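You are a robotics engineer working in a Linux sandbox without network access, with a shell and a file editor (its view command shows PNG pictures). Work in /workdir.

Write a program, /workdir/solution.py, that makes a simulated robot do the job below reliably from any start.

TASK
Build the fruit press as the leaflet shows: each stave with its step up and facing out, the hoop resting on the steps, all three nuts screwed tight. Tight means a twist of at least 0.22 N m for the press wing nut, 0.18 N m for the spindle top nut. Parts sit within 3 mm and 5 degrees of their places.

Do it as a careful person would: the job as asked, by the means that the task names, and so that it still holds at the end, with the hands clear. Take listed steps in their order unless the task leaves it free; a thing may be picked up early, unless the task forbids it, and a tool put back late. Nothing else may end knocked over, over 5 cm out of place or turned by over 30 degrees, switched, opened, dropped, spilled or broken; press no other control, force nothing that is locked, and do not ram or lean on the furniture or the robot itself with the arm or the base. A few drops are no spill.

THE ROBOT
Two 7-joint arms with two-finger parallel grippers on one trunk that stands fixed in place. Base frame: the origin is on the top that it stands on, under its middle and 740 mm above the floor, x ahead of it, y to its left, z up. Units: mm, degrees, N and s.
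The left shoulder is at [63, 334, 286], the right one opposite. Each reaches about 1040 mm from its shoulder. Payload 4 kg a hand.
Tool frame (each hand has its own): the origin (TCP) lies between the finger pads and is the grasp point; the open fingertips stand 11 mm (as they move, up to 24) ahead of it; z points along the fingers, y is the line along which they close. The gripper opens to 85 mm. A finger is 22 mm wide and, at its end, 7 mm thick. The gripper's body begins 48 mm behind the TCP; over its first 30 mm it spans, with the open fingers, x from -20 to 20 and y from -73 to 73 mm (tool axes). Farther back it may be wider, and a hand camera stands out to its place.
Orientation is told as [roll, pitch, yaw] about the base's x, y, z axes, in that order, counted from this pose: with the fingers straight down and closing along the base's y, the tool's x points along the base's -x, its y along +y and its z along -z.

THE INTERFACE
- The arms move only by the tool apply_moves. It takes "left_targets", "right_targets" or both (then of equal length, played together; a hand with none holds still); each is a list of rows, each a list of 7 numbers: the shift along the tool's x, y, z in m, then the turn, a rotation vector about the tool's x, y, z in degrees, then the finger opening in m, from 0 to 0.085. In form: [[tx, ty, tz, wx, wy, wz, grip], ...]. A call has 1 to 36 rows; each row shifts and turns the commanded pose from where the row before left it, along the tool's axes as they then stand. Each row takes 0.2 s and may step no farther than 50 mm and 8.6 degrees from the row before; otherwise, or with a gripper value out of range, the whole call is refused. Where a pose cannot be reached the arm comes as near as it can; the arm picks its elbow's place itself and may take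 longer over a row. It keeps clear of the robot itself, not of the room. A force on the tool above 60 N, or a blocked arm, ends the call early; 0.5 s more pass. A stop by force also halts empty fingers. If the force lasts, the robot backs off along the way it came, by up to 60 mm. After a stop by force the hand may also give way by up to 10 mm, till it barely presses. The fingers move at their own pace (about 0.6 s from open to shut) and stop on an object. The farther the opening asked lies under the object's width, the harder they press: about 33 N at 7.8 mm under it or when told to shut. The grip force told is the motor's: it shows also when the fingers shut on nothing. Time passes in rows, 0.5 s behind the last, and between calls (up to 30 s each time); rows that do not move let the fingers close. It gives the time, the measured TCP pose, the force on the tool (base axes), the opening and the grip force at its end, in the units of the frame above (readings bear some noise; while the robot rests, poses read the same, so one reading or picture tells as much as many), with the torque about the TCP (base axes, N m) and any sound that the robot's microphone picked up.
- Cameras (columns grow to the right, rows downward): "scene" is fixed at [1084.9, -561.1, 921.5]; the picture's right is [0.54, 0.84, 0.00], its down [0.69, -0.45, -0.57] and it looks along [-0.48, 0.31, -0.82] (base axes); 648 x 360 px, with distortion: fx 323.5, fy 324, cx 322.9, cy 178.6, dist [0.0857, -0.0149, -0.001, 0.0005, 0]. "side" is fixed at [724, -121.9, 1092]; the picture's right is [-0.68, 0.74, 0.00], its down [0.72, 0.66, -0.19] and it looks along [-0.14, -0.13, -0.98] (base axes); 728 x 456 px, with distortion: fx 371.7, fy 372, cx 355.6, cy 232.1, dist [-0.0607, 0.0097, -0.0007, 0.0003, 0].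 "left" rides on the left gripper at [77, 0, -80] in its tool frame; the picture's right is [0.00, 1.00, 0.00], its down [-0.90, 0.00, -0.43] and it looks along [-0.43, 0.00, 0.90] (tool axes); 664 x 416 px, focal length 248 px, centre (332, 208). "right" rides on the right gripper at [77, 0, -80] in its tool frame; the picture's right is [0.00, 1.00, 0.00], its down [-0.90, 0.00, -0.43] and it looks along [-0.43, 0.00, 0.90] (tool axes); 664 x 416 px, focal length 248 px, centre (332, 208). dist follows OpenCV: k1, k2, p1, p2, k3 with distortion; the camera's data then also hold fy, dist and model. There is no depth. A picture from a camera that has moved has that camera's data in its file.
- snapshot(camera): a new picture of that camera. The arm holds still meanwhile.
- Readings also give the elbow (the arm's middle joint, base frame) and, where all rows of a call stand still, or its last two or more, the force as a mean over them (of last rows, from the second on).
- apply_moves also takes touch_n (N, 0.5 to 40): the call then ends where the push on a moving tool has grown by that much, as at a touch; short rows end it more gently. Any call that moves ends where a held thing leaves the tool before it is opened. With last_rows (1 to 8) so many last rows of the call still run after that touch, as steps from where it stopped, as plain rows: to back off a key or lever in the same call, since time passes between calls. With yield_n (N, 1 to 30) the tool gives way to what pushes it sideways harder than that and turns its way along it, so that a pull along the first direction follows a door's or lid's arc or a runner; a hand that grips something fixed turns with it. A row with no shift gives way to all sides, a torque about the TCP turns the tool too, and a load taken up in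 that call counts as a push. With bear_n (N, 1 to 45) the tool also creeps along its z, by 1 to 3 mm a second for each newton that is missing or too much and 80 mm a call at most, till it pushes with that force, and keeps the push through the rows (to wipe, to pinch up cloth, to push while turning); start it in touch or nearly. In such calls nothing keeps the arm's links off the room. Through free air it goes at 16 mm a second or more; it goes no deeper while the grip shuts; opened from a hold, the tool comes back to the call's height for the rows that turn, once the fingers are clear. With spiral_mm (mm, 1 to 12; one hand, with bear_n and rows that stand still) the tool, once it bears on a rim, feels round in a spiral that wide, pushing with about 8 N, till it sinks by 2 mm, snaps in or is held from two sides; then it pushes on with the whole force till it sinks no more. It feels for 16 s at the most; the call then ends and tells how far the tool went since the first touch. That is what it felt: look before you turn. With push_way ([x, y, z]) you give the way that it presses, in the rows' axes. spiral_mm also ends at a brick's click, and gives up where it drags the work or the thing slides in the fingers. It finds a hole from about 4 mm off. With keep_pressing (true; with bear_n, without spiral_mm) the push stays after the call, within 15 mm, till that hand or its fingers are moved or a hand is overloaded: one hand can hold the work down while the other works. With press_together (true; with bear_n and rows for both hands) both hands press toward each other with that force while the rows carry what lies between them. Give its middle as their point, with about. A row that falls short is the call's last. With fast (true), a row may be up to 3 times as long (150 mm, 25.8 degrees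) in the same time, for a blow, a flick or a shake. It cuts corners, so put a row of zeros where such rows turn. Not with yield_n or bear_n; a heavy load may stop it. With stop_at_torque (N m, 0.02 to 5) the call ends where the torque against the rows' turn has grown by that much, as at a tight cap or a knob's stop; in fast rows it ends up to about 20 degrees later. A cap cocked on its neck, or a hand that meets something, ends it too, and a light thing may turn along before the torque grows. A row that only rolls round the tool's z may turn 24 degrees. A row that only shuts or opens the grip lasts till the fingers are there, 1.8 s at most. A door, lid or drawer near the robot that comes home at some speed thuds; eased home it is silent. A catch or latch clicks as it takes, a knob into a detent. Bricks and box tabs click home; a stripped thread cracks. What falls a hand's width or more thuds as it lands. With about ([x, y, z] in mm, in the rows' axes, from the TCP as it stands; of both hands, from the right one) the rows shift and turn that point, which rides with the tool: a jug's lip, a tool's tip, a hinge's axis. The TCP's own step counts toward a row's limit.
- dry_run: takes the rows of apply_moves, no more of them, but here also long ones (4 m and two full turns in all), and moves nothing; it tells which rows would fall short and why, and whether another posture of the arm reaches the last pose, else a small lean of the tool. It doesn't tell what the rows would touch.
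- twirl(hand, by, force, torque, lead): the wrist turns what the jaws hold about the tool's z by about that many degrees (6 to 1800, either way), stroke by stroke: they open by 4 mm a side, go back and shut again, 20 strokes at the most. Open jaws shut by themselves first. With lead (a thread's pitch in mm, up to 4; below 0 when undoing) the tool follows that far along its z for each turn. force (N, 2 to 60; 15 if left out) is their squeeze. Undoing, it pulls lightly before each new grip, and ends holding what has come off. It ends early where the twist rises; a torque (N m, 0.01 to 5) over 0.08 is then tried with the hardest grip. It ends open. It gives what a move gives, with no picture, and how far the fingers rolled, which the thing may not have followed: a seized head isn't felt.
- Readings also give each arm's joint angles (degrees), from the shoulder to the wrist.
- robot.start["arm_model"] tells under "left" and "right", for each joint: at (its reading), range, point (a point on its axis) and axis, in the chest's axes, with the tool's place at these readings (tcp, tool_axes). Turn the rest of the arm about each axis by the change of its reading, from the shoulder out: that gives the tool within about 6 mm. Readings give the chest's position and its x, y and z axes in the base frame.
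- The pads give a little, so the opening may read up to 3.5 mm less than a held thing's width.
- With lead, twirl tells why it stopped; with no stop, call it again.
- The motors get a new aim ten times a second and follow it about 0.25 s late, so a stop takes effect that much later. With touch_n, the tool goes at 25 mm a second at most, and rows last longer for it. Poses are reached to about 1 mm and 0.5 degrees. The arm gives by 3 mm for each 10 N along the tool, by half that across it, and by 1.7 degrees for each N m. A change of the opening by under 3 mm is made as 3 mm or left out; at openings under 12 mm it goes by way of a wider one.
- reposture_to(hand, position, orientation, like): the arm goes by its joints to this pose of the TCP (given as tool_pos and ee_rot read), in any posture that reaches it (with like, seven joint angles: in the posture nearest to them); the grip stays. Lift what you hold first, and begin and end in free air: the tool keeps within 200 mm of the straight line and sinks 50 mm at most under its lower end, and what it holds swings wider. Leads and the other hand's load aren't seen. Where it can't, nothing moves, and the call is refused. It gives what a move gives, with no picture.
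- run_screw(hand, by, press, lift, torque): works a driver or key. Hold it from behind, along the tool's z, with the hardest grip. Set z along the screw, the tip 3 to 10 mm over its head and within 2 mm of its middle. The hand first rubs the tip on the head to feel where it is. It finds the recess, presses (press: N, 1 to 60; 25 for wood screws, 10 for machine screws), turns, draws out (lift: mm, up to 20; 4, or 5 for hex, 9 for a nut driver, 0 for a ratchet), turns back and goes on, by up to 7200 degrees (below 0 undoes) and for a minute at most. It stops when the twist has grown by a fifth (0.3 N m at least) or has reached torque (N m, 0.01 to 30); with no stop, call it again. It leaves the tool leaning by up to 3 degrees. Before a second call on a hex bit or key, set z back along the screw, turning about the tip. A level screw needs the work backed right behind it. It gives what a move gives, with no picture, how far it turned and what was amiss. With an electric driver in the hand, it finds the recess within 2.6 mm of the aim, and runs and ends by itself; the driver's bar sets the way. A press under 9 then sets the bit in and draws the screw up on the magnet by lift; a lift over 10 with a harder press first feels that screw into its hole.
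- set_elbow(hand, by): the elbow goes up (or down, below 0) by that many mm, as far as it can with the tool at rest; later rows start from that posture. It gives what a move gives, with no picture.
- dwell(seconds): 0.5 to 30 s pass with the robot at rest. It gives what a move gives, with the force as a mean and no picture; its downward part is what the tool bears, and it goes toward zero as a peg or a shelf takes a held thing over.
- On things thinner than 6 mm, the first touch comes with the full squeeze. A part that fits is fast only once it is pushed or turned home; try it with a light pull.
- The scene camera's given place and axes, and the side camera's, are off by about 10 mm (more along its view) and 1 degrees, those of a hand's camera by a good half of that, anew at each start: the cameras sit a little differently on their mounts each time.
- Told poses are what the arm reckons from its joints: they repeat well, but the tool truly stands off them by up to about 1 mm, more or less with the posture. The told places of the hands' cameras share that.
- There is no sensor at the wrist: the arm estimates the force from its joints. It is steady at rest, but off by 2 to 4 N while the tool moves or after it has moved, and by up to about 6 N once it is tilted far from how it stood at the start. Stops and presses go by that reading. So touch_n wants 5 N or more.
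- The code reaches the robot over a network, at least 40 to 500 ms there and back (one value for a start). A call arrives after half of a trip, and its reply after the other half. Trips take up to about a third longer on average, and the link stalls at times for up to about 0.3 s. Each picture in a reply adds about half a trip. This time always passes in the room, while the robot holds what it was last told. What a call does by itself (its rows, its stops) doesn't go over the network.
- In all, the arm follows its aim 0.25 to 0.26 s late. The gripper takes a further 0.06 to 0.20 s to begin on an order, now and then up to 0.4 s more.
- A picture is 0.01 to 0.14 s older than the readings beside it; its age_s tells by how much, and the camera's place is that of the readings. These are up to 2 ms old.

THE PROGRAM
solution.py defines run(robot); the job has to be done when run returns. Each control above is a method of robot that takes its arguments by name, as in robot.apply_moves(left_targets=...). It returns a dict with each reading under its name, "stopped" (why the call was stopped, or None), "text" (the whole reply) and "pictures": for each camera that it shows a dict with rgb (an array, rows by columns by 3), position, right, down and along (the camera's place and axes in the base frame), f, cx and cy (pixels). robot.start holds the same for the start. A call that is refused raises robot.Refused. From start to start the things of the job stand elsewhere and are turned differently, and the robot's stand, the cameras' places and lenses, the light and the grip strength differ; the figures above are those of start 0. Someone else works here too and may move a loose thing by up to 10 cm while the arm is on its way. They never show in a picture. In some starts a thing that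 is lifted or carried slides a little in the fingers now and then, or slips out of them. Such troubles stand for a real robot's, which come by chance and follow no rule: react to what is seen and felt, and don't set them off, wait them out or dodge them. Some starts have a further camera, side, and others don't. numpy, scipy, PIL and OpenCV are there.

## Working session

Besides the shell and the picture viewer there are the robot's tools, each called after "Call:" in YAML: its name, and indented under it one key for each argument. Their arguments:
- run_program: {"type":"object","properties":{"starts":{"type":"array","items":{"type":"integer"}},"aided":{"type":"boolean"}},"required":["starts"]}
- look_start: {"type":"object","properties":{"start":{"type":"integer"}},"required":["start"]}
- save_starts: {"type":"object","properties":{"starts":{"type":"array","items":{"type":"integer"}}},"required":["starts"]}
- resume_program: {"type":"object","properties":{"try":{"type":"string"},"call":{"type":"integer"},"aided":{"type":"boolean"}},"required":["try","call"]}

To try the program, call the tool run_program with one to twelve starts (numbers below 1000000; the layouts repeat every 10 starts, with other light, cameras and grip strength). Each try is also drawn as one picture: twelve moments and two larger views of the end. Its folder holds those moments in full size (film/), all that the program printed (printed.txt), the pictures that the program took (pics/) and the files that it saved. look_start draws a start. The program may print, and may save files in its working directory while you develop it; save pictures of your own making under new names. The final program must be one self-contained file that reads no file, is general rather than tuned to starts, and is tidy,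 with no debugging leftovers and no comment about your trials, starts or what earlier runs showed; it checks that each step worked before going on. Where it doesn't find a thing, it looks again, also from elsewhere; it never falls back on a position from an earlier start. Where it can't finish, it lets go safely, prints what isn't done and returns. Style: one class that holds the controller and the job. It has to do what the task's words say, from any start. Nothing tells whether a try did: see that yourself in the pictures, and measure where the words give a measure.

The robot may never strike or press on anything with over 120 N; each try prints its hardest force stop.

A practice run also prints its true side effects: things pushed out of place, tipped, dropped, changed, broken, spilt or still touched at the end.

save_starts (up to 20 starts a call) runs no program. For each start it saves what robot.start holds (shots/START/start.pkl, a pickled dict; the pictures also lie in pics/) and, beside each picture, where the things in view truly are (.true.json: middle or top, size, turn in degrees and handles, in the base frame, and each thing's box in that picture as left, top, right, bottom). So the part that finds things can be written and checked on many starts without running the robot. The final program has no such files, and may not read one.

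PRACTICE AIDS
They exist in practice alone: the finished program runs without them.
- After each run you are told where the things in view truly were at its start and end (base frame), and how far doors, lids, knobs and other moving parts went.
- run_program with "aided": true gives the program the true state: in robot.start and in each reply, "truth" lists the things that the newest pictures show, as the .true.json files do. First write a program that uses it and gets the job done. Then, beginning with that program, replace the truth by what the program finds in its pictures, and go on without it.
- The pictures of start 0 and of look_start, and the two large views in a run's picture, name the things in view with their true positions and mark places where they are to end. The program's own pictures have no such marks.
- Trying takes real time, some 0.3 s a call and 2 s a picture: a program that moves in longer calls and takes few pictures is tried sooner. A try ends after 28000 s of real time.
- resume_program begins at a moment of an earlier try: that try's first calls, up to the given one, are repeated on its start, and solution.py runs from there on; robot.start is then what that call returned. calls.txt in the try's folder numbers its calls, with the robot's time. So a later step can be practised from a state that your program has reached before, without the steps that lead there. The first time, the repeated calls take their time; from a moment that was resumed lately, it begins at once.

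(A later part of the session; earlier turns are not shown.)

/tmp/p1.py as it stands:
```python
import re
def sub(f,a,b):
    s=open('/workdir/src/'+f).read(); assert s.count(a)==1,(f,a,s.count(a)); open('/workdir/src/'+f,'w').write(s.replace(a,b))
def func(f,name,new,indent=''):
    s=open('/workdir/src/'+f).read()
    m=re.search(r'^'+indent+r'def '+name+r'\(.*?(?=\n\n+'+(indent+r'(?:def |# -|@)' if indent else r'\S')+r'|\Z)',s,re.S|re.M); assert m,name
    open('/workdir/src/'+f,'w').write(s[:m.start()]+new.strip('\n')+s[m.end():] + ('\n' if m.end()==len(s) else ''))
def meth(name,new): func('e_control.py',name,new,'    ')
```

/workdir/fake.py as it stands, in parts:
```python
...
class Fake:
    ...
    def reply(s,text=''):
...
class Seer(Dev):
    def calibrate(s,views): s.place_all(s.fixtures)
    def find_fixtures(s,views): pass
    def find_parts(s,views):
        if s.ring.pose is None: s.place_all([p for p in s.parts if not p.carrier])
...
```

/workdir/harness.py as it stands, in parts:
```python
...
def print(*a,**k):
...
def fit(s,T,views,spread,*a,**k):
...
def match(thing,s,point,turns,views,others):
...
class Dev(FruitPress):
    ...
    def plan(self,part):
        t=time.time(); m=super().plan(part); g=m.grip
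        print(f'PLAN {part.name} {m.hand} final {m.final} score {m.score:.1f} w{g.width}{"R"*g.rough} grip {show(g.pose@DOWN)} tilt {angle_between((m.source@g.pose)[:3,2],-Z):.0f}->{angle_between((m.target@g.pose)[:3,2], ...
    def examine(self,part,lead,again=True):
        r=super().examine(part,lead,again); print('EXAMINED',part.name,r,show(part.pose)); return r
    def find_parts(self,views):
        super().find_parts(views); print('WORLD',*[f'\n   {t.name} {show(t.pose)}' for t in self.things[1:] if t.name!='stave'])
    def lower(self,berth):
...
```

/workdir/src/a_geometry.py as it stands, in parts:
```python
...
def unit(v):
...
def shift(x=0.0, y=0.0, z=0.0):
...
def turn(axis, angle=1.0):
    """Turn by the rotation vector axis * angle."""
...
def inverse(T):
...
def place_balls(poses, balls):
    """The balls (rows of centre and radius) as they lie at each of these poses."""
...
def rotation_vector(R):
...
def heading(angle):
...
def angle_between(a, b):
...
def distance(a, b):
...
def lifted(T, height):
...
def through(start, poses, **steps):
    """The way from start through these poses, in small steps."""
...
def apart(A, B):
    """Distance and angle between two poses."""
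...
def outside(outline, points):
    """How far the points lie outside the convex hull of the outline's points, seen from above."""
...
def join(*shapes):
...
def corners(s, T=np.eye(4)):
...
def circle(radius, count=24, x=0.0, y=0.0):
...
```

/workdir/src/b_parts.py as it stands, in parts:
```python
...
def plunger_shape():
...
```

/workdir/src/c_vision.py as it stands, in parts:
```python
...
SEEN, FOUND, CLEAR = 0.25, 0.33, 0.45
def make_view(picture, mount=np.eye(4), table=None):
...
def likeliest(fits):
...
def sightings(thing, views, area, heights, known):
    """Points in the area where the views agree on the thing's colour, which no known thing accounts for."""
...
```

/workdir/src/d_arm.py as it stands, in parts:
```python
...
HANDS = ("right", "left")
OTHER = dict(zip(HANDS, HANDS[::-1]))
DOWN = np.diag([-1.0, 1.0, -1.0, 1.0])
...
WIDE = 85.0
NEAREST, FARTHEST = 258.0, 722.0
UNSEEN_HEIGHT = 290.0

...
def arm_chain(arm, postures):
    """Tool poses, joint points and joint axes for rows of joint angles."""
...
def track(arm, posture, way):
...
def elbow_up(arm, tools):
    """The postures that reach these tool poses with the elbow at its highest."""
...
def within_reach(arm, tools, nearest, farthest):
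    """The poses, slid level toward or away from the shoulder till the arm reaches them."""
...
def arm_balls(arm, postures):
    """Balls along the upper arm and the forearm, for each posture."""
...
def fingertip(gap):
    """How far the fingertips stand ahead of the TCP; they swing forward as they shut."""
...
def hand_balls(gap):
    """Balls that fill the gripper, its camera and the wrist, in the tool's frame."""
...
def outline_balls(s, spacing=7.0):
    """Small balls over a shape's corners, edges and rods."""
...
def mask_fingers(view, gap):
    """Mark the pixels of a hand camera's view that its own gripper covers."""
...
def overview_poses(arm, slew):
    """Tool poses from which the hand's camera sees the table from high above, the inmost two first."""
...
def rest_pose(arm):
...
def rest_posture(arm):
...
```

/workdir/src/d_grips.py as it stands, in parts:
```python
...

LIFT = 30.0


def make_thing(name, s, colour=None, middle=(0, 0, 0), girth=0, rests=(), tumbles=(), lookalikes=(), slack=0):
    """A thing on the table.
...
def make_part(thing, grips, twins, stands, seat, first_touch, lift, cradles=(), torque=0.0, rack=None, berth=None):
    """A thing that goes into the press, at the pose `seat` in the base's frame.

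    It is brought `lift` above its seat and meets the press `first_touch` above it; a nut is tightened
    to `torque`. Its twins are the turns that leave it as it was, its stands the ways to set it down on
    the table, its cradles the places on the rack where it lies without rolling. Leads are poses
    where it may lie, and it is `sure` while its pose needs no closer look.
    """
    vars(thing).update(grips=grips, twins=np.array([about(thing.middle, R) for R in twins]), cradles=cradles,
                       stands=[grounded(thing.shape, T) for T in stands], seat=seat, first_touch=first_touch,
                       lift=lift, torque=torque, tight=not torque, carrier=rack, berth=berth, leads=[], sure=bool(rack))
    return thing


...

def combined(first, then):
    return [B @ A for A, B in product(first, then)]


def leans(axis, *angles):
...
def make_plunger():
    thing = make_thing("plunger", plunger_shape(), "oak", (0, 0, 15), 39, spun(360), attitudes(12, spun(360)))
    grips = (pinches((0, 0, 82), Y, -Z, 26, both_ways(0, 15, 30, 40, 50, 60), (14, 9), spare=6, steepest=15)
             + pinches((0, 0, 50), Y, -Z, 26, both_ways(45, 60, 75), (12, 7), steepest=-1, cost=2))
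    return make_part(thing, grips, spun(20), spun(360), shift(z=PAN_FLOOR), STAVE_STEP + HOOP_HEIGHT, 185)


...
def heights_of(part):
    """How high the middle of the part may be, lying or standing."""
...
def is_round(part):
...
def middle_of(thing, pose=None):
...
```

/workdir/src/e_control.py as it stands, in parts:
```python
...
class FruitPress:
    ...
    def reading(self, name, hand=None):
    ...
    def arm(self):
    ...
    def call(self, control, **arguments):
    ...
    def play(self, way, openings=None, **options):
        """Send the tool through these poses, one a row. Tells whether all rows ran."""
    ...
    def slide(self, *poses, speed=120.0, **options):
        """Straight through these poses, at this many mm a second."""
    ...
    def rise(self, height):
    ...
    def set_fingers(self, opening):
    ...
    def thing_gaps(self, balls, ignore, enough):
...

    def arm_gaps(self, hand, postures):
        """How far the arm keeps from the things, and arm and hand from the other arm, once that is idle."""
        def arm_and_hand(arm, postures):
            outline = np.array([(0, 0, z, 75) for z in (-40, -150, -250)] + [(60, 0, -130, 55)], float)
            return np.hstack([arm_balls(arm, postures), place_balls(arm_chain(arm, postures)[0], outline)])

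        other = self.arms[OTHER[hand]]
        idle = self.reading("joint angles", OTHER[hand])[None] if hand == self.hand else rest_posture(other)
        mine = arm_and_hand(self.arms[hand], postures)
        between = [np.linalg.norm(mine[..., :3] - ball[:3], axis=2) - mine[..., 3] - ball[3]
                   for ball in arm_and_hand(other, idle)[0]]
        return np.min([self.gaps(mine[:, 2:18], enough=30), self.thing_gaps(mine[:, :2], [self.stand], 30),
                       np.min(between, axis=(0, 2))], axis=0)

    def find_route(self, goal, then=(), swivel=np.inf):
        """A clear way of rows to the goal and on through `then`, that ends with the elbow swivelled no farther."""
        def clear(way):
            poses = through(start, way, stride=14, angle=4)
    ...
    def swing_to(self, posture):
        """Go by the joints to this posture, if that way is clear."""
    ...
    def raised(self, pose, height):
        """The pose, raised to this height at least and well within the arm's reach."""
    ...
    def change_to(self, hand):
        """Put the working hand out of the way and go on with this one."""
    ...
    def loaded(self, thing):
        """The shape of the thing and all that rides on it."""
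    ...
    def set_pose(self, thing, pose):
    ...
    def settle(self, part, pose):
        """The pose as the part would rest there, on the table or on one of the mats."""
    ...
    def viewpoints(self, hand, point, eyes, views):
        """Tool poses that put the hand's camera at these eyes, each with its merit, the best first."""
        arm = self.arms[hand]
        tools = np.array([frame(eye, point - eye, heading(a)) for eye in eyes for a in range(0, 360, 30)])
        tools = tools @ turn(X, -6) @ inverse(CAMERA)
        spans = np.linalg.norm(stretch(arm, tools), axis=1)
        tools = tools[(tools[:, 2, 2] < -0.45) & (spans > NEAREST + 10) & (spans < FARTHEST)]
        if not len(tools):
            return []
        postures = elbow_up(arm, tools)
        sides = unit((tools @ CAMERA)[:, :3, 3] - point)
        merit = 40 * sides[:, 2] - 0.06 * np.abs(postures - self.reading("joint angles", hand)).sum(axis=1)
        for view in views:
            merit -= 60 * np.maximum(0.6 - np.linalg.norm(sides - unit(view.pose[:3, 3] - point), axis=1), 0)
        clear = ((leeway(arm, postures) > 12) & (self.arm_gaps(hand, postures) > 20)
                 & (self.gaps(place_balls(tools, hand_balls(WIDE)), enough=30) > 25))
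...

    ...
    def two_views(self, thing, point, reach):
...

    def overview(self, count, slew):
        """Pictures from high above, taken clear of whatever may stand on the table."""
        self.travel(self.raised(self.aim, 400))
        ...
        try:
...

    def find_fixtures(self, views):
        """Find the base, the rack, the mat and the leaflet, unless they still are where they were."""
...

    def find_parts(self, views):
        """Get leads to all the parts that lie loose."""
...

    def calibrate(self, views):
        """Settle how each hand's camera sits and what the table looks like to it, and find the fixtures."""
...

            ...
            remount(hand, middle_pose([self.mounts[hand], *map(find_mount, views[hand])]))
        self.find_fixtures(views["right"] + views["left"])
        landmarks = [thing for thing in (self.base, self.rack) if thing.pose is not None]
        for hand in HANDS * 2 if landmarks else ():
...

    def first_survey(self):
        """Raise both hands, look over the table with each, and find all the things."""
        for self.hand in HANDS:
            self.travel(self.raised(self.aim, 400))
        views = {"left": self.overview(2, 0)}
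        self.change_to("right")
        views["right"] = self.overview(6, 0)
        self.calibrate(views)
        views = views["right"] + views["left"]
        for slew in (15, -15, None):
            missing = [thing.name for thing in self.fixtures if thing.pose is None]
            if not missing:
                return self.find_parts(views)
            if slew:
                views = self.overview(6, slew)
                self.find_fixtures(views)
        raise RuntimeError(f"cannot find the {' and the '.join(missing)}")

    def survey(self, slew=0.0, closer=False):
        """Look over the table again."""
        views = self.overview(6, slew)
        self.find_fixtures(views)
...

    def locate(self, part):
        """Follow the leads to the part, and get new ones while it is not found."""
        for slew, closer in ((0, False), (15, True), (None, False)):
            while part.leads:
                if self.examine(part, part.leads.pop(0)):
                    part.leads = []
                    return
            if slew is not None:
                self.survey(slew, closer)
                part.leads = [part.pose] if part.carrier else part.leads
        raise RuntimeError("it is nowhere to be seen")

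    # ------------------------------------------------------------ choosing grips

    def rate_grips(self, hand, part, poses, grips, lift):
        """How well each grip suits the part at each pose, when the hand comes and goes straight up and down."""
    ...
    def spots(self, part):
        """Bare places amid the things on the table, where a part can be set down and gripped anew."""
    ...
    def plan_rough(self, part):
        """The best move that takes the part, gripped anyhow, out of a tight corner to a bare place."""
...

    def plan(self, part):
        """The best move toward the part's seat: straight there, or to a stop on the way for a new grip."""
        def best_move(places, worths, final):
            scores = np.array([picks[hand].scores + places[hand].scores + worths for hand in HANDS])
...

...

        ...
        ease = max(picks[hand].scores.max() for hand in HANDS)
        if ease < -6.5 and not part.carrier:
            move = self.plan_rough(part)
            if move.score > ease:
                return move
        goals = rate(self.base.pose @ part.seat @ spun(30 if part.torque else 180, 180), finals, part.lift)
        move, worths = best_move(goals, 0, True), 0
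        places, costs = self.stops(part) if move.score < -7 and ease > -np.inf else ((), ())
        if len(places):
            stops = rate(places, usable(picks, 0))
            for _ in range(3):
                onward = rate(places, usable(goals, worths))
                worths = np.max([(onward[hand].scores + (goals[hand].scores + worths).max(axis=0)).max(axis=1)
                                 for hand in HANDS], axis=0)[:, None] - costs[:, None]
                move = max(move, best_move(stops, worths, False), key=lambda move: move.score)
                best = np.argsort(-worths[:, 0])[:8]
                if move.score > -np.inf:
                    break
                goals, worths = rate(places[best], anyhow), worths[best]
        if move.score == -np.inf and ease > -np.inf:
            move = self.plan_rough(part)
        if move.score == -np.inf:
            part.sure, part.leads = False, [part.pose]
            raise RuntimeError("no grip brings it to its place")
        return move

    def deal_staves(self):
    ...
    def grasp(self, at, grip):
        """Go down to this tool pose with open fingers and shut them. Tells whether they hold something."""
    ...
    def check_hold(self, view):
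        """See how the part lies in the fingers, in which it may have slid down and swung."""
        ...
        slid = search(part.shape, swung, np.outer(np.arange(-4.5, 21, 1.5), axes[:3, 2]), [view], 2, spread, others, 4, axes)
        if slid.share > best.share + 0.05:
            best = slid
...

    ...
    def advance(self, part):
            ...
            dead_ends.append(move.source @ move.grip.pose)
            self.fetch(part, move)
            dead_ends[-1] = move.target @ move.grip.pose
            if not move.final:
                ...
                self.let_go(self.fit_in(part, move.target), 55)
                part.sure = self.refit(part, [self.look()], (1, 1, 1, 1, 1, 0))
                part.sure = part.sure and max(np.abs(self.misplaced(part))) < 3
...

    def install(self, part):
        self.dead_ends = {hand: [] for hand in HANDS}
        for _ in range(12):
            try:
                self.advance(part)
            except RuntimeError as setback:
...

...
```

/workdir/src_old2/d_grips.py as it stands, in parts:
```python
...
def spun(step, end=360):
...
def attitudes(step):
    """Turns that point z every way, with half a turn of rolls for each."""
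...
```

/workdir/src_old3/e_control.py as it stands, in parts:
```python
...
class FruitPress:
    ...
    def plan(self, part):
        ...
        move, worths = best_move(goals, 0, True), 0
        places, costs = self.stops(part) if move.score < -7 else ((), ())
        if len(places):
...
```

View /tmp/o.png

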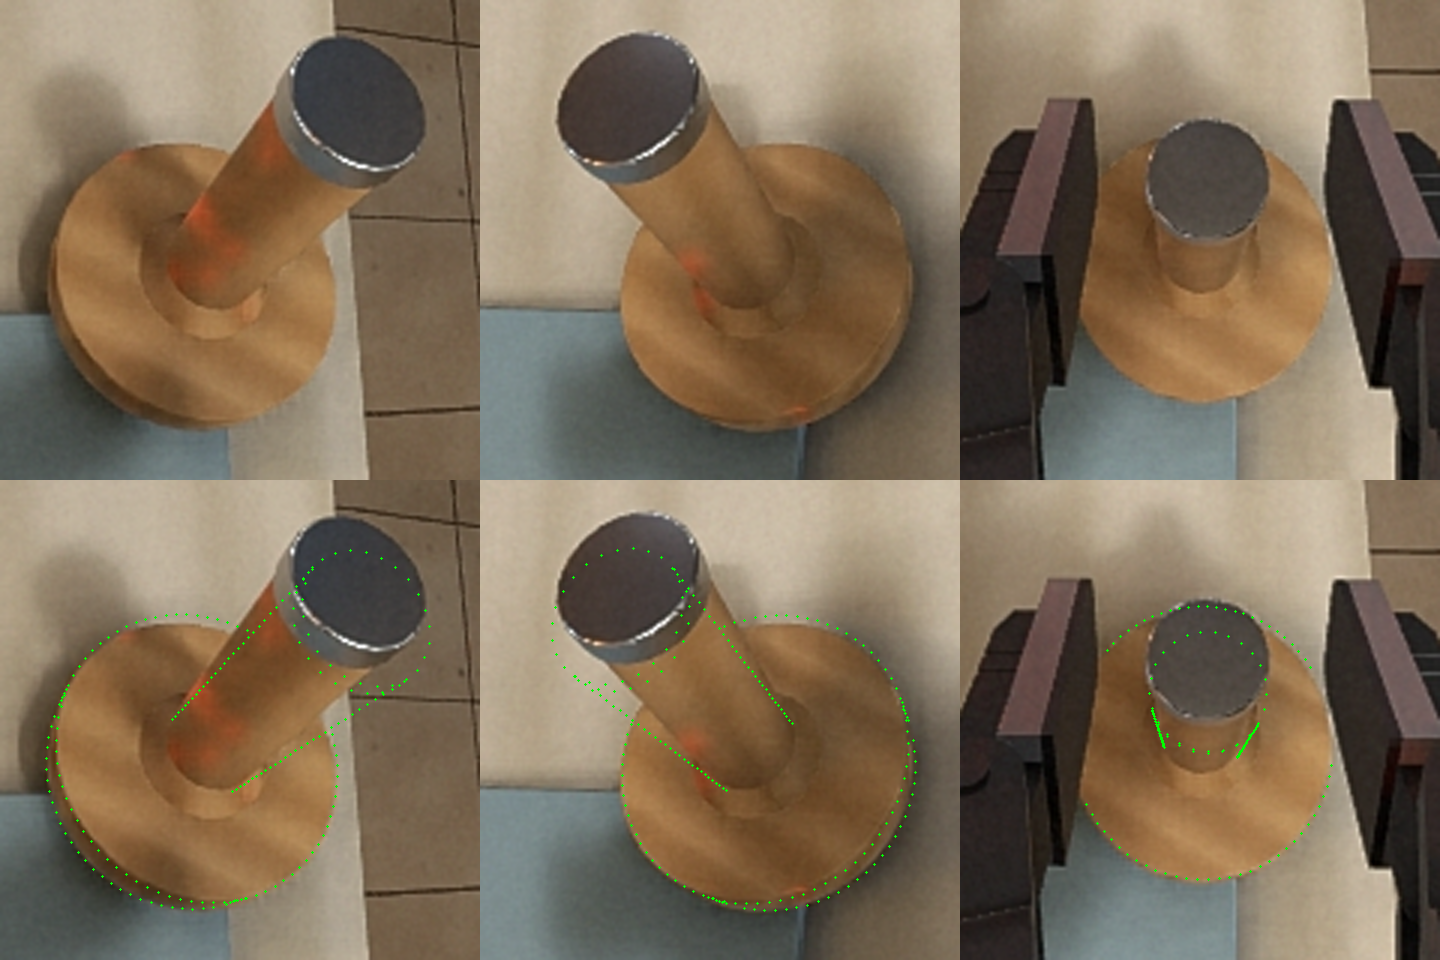

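```bash
cd /workdir && cat > /tmp/e3.py <<'EOF'
exec(open('/tmp/p1.py').read())
# ---- own upper arm
meth('arm_gaps','''
    def arm_gaps(self, hand, postures):
        """How far the arm keeps from the things, from its own hand and from the other arm, once that is idle."""
        def arm_and_hand(arm, postures):
            outline = np.array([(0, 0, z, 75) for z in (-40, -150, -250)] + [(60, 0, -130, 55)], float)
            return np.hstack([arm_balls(arm, postures), place_balls(arm_chain(arm, postures)[0], outline)])

        def between(A, B):
            return np.min([np.linalg.norm(A[..., :3] - ball[:, None, :3], axis=2) - A[..., 3] - ball[:, None, 3]
                           for ball in B.transpose(1, 0, 2)], axis=(0, 2))

        other = self.arms[OTHER[hand]]
        idle = self.reading("joint angles", OTHER[hand])[None] if hand == self.hand else rest_posture(other)
        mine = arm_and_hand(self.arms[hand], postures)
        return np.min([self.gaps(mine[:, 2:18], enough=30), self.thing_gaps(mine[:, :2], [self.stand], 30),
                       between(mine[:, :9], mine[:, 18:]) - 10, between(mine, arm_and_hand(other, idle))], axis=0)
''')
# ---- travel
meth('travel','''
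    def run_route(self, way):
        if not self.play(way):
            raise RuntimeError("the hand was stopped on its way")

    def withdraw(self, height=None):
        """Raise the hand to this height, or else take it to its rest, as far as there is a clear way."""
        if height or not self.swing_to(rest_posture(self.arm)[0]):
            way = self.find_route(self.raised(self.aim, height) if height else rest_pose(self.arm))
            if way is not None:
                self.run_route(way)

    def travel(self, goal, opening=None, then=()):
        """Go to the goal through free air, in a posture from which the poses `then` can be reached."""
        def swing_above_goal(height):
            last, *back = [*then[::-1], goal, self.raised(goal, height)]
            return self.swing_to(track(self.arm, elbow_up(self.arm, last[None])[0], through(last, back))[-1])

        if max(apart(self.aim, self.tool())) > 3:
            self.aims[self.hand] = self.tool()
        if opening is not None and opening < self.openings[self.hand]:
            self.set_fingers(opening)
        way = self.find_route(goal, then, 35 if len(then) else 55)
        for height, swivel in ((150, 35), (250, 45), (340, 60), (420, 90), (None, 60), (None, 90)):
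            if way is None:
                if not any(swing_above_goal(h) for h in (180, 260, 340, 420)):
                    self.withdraw(height)
                way = self.find_route(goal, then, swivel)
        if way is None:
            raise RuntimeError("found no clear way for the hand")
        self.run_route(way)
        if opening is not None and opening > self.openings[self.hand]:
            self.set_fingers(opening)
''')
meth('refit','''
    def refit(self, thing, views, spread, reaches=(5, 3, 2, 1.5), axes=None, least=SEEN):
        """Bring the thing's pose in line with these views. Tells whether they show it there."""
        result = fit(self.loaded(thing), thing.pose, views, spread, reaches, self.others(thing), axes)
        if result.share > least:
            self.set_pose(thing, result.pose)
        return result.share > least
''')
sub('e_control.py',"            merit -= 60 * np.maximum(0.6 - np.linalg.norm(sides - unit(view.pose[:3, 3] - point), axis=1), 0)\n",
 "            merit -= 130 * np.maximum(0.68 - np.linalg.norm(sides - unit(view.pose[:3, 3] - point), axis=1), 0)\n")
meth('overview','''
    def overview(self, hand, count=6, slew=0.0):
        """Pictures of the table from high above."""
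        self.change_to(hand)
        self.withdraw(400)
        views = []
        for pose in overview_poses(self.arm, slew)[:count]:
            try:
                self.travel(pose, None if self.held else WIDE)
                views.append(self.look())
            except RuntimeError as setback:
                print(f"Leaving out a picture: {setback}.")
        return views
''')
meth('find_fixtures','''
    def find_fixtures(self, views, least=SEEN):
        """Find the base, the rack, the mat and the leaflet, unless they still are where they were."""
        lost = [thing for thing in self.fixtures if thing.pose is None
                or fit(self.loaded(thing), thing.pose, views, (2, 2, 0, 0, 0, 1), (3, 2, 1.5)).share < FOUND]
        last_poses = [thing.pose for thing in lost]
        for thing in lost:
            self.set_pose(thing, None)
        for thing, last_pose in zip(lost, last_poses):
            area = circle(650, x=500) if self.base.pose is None else self.outline([self.base], 450)
            known = [t for t in self.known(thing) if t is not self.held]
            fits = [match(thing, self.loaded(thing), point, thing.rests, views, self.others(thing))
                    for point in sightings(thing, views, area, thing.middle[2:], known)[:3]]
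            fits = [result for result in fits if result.share > least
                    and (last_pose is None or distance(*(middle_of(thing, T) for T in (result.pose, last_pose))) < 160)]
            self.set_pose(thing, likeliest(fits).pose if fits else last_pose)
''')
meth('find_parts','''
    def find_parts(self, views, wanted=None):
        """Get leads to all the parts that lie loose within reach. For the wanted one, weigh every sighting."""
        loose = [part for part in self.parts if not part.carrier and part is not self.held]
        for part in loose:
            part.pose, part.sure = None, False
        area = self.outline([self.stand, *self.fixtures], 160)
        for part in loose:
            points = [point for point in sightings(part, views, area, heights_of(part), self.known(part))
                      if min(distance(point, arm.points[1]) for arm in self.arms.values()) < ARM_LENGTH]
            fits = []
            for point in points[:12]:
                fits.append(match(part, part.shape, point, part.rests, views, self.others(part)))
                if fits[-1].share > CLEAR and part is not wanted:
                    break
            fits.sort(key=lambda result: -result.share)
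            part.leads = [self.settle(part, result.pose) for result in fits[:4]]
            part.pose = part.leads[0] if fits and fits[0].share > FOUND else None
''')
sub('e_control.py','        self.find_fixtures(views["right"] + views["left"])\n','        self.find_fixtures(views["right"] + views["left"], FOUND)\n')
sub('d_arm.py',"NEAREST, FARTHEST = 258.0, 722.0\n","ARM_LENGTH, NEAREST, FARTHEST = 1040.0, 258.0, 722.0\n")
meth('first_survey','''
    def first_survey(self):
        """Raise both hands, look over the table with each, and find all the things."""
        views = {hand: [self.view_of(self.robot.start, hand)] for hand in HANDS}
        for self.hand in HANDS[::-1]:
            self.travel(self.raised(self.aim, 400))
        self.floor = UNSEEN_HEIGHT
        for hand, count in (("left", 4), ("right", 6)):
            views[hand] += self.overview(hand, count)
        self.calibrate(views)
        views = views["right"] + views["left"]
        for slew, least in ((15, FOUND), (-15, SEEN), (None, None)):
            missing = [thing.name for thing in self.fixtures if thing.pose is None]
            if not missing:
                self.floor = 0.0
                return self.find_parts(views)
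            if slew:
                views = self.overview("left", 5, slew) + self.overview("right", 5, slew) or views
                self.find_fixtures(views, least)
        raise RuntimeError(f"cannot find the {' and the '.join(missing)}")
''')
meth('look','''
    def view_of(self, reply, hand):
        view = make_view(reply["pictures"][hand], self.mounts[hand], self.tables.get(hand))
        mask_fingers(view, self.reading("finger_gap", hand))
        return view

    def look(self):
        return self.view_of(self.call("snapshot", camera=self.hand), self.hand)
''')
meth('survey','''
    def survey(self, wanted=None, thorough=False):
        """Look over the table again; to be thorough, with both hands and also from closer by."""
        views = self.overview(self.hand, slew=15 * thorough)
        if thorough:
            views += self.overview(OTHER[self.hand])
        if not views:
            raise RuntimeError("got no picture of the table")
        self.find_fixtures(views)
        for thing in (self.rack, self.base, self.mat) if thorough else ():
            views += self.two_views(thing, middle_of(thing), 300)
        self.find_parts(views, wanted)
''')
meth('examine','''
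    def recognise(self, part, lead, views):
        """The part's best fit in these close views: at the lead, or else where its colour shows round there."""
        def best_match(point, *fits):
            for turns in (part.rests, part.tumbles):
                near = match(part, part.shape, point, turns, views, others)
                tipped = [turn(heading(a), lean) @ shift(*-near.pose[:3, 3]) @ near.pose
                          for a in range(0, 360, 45) for lean in (5, 11)]
                fits += near, match(part, part.shape, middle_of(part, near.pose), tipped, views, others)
                if likeliest(fits).share > CLEAR and part.girth > 20:
                    break
            return likeliest(fits)

        point, others = middle_of(part, lead), self.others(part)
        best = best_match(point, fit(part.shape, lead, views, (3, 3, 2, 5, 5, 5), others=others))
        in_seat = distance(best.pose[:3, 3], (self.base.pose @ part.seat)[:3, 3]) < 9
        if in_seat and best.share > (FOUND if part.name == "stave" else SEEN):
            best.share = max(best.share, CLEAR)
        if best.share < CLEAR:
            points = sightings(part, views, circle(130, 24, *point[:2]), [*heights_of(part), 40], self.known(part))
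            best = likeliest([best, *map(best_match, points[:2])])
        return best

    def examine(self, part, lead, again=True):
        """Look closely for the part at or near the lead. Tells whether it is there."""
        part.carrier, part.pose, point = None, lead, middle_of(part, lead)
        part.views = self.two_views(part, point, min(115 + np.ptp(corners(part.shape), axis=0).max(), 260))
        best = self.recognise(part, lead, part.views)
        if again and best.share > SEEN and distance(middle_of(part, best.pose), point) > 25:
            return self.examine(part, self.settle(part, best.pose), False)
        part.sure = best.share > FOUND
        part.pose = self.settle(part, best.pose) if part.sure else None
        return part.sure
''')
meth('locate','''
    def locate(self, part):
        """Follow the leads to the part, and get new ones while it is not found."""
        for thorough in (False, True, None):
            while part.leads:
                if self.examine(part, part.leads.pop(0)):
                    part.leads = []
                    return
            if thorough is not None:
                self.survey(part, thorough)
                part.leads = [part.pose] if part.carrier else part.leads
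        raise RuntimeError("it is nowhere to be seen")
''')
sub('d_grips.py',"""    where it may lie, and it is `sure` while its pose needs no closer look.
""","""    where it may lie, and it is `sure` while its pose needs no closer look; views are the last close
    looks at it, and tries counts the moves planned since it last came up with the hand.
""")
sub('d_grips.py',"""                       lift=lift, torque=torque, tight=not torque, carrier=rack, berth=berth, leads=[], sure=bool(rack))
""","""                       lift=lift, torque=torque, tight=not torque, carrier=rack, berth=berth,
                       leads=[], sure=bool(rack), views=[], tries=0)
""")
sub('d_grips.py','''    thing = make_thing("plunger", plunger_shape(), "oak", (0, 0, 15), 39, spun(360), attitudes(12, spun(360)))
''','''    thing = make_thing("plunger", plunger_shape(), "oak", (0, 0, 15), 39, spun(360) + combined(leans(X, 9), spun(45)),
                       attitudes(12, spun(360)))
''')
# ---- pushes
sub('d_grips.py',"LIFT = 30.0\n","LIFT, PUSH = 30.0, 48.0\n")
sub('d_grips.py',"def combined(first, then):",'''def push_grips(part, way):
    """Grips without width that put the shut fingertips just behind the part, to push it this way."""
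    points, middle, fingers, grips = corners(part.shape, part.pose), middle_of(part), hand_balls(0), []
    rear = middle + ((points - middle) @ way).min() * way
    for tool in (R @ DOWN for R in attitudes(24, spun(45)) if R[2, 2] > 0.6):
        lowest = (fingers[:, :3] @ tool[2, :3] - fingers[:, 3]).min()
        for back, height in product((-6, 0, 6, 12, 18), (3, 6.5, 10)):
            x, y, _ = rear - back * way - fingertip(0) * tool[:3, 2]
            pose = inverse(part.pose) @ shift(x, y, points[:, 2].min() + height - lowest) @ tool
            grips.append(Record(pose=pose, width=0, opening=0, cost=back / 10 + height / 2))
    return grips


def combined(first, then):''')
sub('e_control.py','''    def plan(self, part):
        """The best move toward the part's seat: straight there, or to a stop on the way for a new grip."""
''','''    def plan_push(self, part):
        """The best push that brings the part toward a bare place, and no nearer to the table's edge."""
        middle, skin, moves = middle_of(part), outline_balls(part.shape, 3), [Record(score=-np.inf)]
        top, toward = self.outline([self.stand, *self.fixtures], 0), unit(self.spots(part)[0] - middle)
        for way in map(heading, range(0, 360, 20)):
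            poses = np.array([shift(*length * way) @ part.pose for length in np.linspace(0, PUSH, 5)])
            gaps = self.gaps(place_balls(lifted(poses, 3), skin), [part])
            if gaps.min() < min(gaps[0], 1) - 1 or outside(top, middle + PUSH * way) > max(outside(top, middle), -15):
                continue
            grips = push_grips(part, way)
            for hand in HANDS:
                best = [grips[i] for i in np.argsort(-self.rate_grips(hand, part, poses[:1], grips, LIFT)[0])[:60]]
                scores = self.rate_grips(hand, part, poses, best, LIFT).min(axis=0)
                moves.append(Record(score=scores.max() + 2 * way @ toward - (hand != self.hand), hand=hand,
                                    grip=best[scores.argmax()], source=part.pose, target=poses[-1]))
        return max(moves, key=lambda move: move.score)

    def plan_proper(self, part):
        """The best move toward the part's seat: straight there, or to a stop on the way for a new grip."""
''')
sub('e_control.py','''        if ease < -6.5 and not part.carrier:
            move = self.plan_rough(part)
            if move.score > ease:
                return move
''','''        if ease == -np.inf:
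            return Record(score=ease)
''')
sub('e_control.py','if move.score < -7 and ease > -np.inf else','if move.score < -7 else')
sub('e_control.py','''        if move.score == -np.inf and ease > -np.inf:
            move = self.plan_rough(part)
        if move.score == -np.inf:
            part.sure, part.leads = False, [part.pose]
            raise RuntimeError("no grip brings it to its place")
        return move
''','''        return move

    def plan(self, part):
        """A move by a proper grip, or else a makeshift; every third try in vain begins with one of those."""
        makeshifts = [self.plan_push, self.plan_rough] if part.torque else [self.plan_rough, self.plan_push]
        part.tries += 1
        first = [] if part.tries % 3 else [makeshifts[1 - part.tries % 2]]
        for planner in dict.fromkeys([*first, self.plan_proper, *makeshifts]):
            move = planner(part)
            if move.score > -np.inf:
                return move
        part.sure, part.leads = False, [part.pose]
        raise RuntimeError("no grip brings it to its place")
''')
meth('fetch','''
    def approach(self, part, move):
        """Bring the hand over the part and see that it lies as it should. Returns the tool pose for the grip."""
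        at = move.source @ move.grip.pose
        self.change_to(move.hand)
        self.set_pose(part, move.source)
        self.travel(within_reach(self.arm, lifted(at, 55)[None], NEAREST, FARTHEST)[0], move.grip.opening, then=[at])
        view, earlier, axes = self.look(), part.views, shift(*middle_of(part))
        part.sure, part.views = False, []
        if part.carrier and not self.refit(part.carrier, [view], (3, 3, 0, 0, 0, 1)):
            raise RuntimeError("the rack is not where it was seen")
        if earlier:
            result = fit(part.shape, part.pose, [view, *earlier], (3, 3, 2, 5, 5, 5), others=self.others(part), axes=axes)
            if result.share > CLEAR and angle_between(result.pose[2, :3], part.pose[2, :3]) > 6:
                part.pose, part.sure = self.settle(part, result.pose), True
                raise RuntimeError("it leans otherwise than it seemed to")
        spin = 0 if is_round(part) and abs(part.pose[2, 2]) > 0.9 else 3
        if not self.refit(part, [view], (3, 3, 0.2, 1, 1, spin), axes=axes):
            part.leads = [] if part.carrier else [part.pose]
            raise RuntimeError("it is not where it was seen")
        part.leads = [part.pose]
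        return part.pose @ move.grip.pose

    def push(self, part, move):
        at, way = self.approach(part, move), (move.target - move.source)[:3, 3]
        if self.slide(lifted(at, LIFT), at, touch_n=8):
            self.slide(shift(*way) @ at, touch_n=10)
            part.pose = shift(*(self.aim - at)[:2, 3]) @ part.pose
            part.leads = [part.pose]
            self.slide(shift(*-3 * unit(way)) @ self.aim)
        self.rise(45)

    def fetch(self, part, move):
        """Take the part and lift it."""
        grip, at = move.grip, self.approach(part, move)
        if not self.grasp(at, grip):
            raise RuntimeError("the fingers did not get hold of it")
        off = inverse(self.tool()) @ at
        part.in_hand = shift(off[0, 3], 0, off[2, 3]) @ turn(Y, rotation_vector(off)[1]) @ inverse(grip.pose)
        self.held, part.carrier, part.grip, part.source = part, None, grip, part.pose
        if not self.slide(lifted(at, LIFT)):
            raise RuntimeError("it did not come up with the hand")
        self.check_hold(self.look())
        part.tries = 0
''')
sub('e_control.py',"if slid.share > best.share + 0.05:","if slid.share > best.share + 0.04:")
sub('e_control.py','''            self.fetch(part, move)
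            dead_ends[-1]''','''            if not move.grip.width:
                return self.push(part, move)
            self.fetch(part, move)
            dead_ends[-1]''')
sub('e_control.py',"part.sure = self.refit(part, [self.look()], (1, 1, 1, 1, 1, 0))","part.sure = self.refit(part, [self.look()], (1, 1, 1, 1, 1, 0), least=FOUND)")
sub('e_control.py',"        for _ in range(12):\n            try:\n                self.advance","        for _ in range(24):\n            try:\n                self.advance")
EOF
python /tmp/e3.py && sed -i 's/w{g.width}{"R"\*g.rough}/w{g.width}{"R"*getattr(g,"rough",0)}/; s/final {m.final}/final {getattr(m,"final","PUSH")}/; s/def find_parts(self,views):/def find_parts(self,views,*a):/; s/super().find_parts(views);/super().find_parts(views,*a);/; s/if who in(.refit.,.align.,.check_hold.,.examine.)/if who in("refit","align","check_hold","recognise","approach")/; s/co_name==.fetch.:/co_name=="approach":/; s/(.play.,.slide.,.call.,/("play","slide","call","run_route",/' harness.py && sed -i 's/def find_fixtures(s,views)/def find_fixtures(s,views,*a)/; s/def find_parts(s,views)/def find_parts(s,views,*a)/' fake.py && ./mk.sh dev && grep -n "recognise\|approach\|PUSH\|run_route" harness.py
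```

```text
16:    if who in("refit","align","check_hold","recognise","approach"):
19:        if who=='refit' and t.name=='stave' and sys._getframe(2).f_code.co_name=="approach":
43:                if f.f_code.co_name not in("play","slide","call","run_route",'<genexpr>','swing_above_goal'): who.append(f.f_code.co_name)
58:        print(f'PLAN {part.name} {m.hand} final {getattr(m,"final","PUSH")} score {m.score:.1f} w{g.width}{"R"*getattr(g,"rough",0)} grip {show(g.pose@DOWN)} tilt {angle_between((m.source@g.pose)[:3,2],-Z):.0f}->{angle_between((m.target@g.pose)[:3,2],-Z):.0f} to {show(m.target)} {time.time()-t:.1f}s'); return m
```

```bash
cd /workdir && ls && wc -l src/*.py && cat mk.sh
```

```text
__pycache__
ba.py
base.py
cov.py
cov2.py
dev.py
exp
fake.py
harness.py
harness_old.py
kin.py
lg.sh
mk.sh
mounts19.pkl
mounts_pads.pkl
mounts_true.pkl
nuts0.pkl
pics
runs
shots
solution.py
src
src_old1
src_old2
src_old3
src_old4
start0
sum22.py
t1.py
t10.py
t11.py
t12.py
t13.py
t14.py
t15.py
t16.py
t17.py
t18.py
t19.py
t2.py
t20.py
t21.py
t22.py
t23.py
t24.py
t25.py
t26.py
t27.py
t28.py
t29.py
t3.py
t30.py
t31.py
t4.py
t5.py
t6.py
t7.py
t8.py
t9.py
tool.py
util.py
v
worlds
   331 src/a_geometry.py
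   103 src/b_parts.py
   264 src/c_vision.py
   211 src/d_arm.py
   205 src/d_grips.py
   957 src/e_control.py
     4 src/z_run.py
  2075 total
#!/bin/bash
# mk.sh        -> final solution.py ; mk.sh dev [experiment.py] -> with logging harness
cd /workdir
if [ -n "$1" ]; then cat src/[a-y]_*.py harness.py $2 > solution.py; else cat src/*.py > solution.py; fi
python -c "import ast;ast.parse(open('/workdir/solution.py').read())"
```

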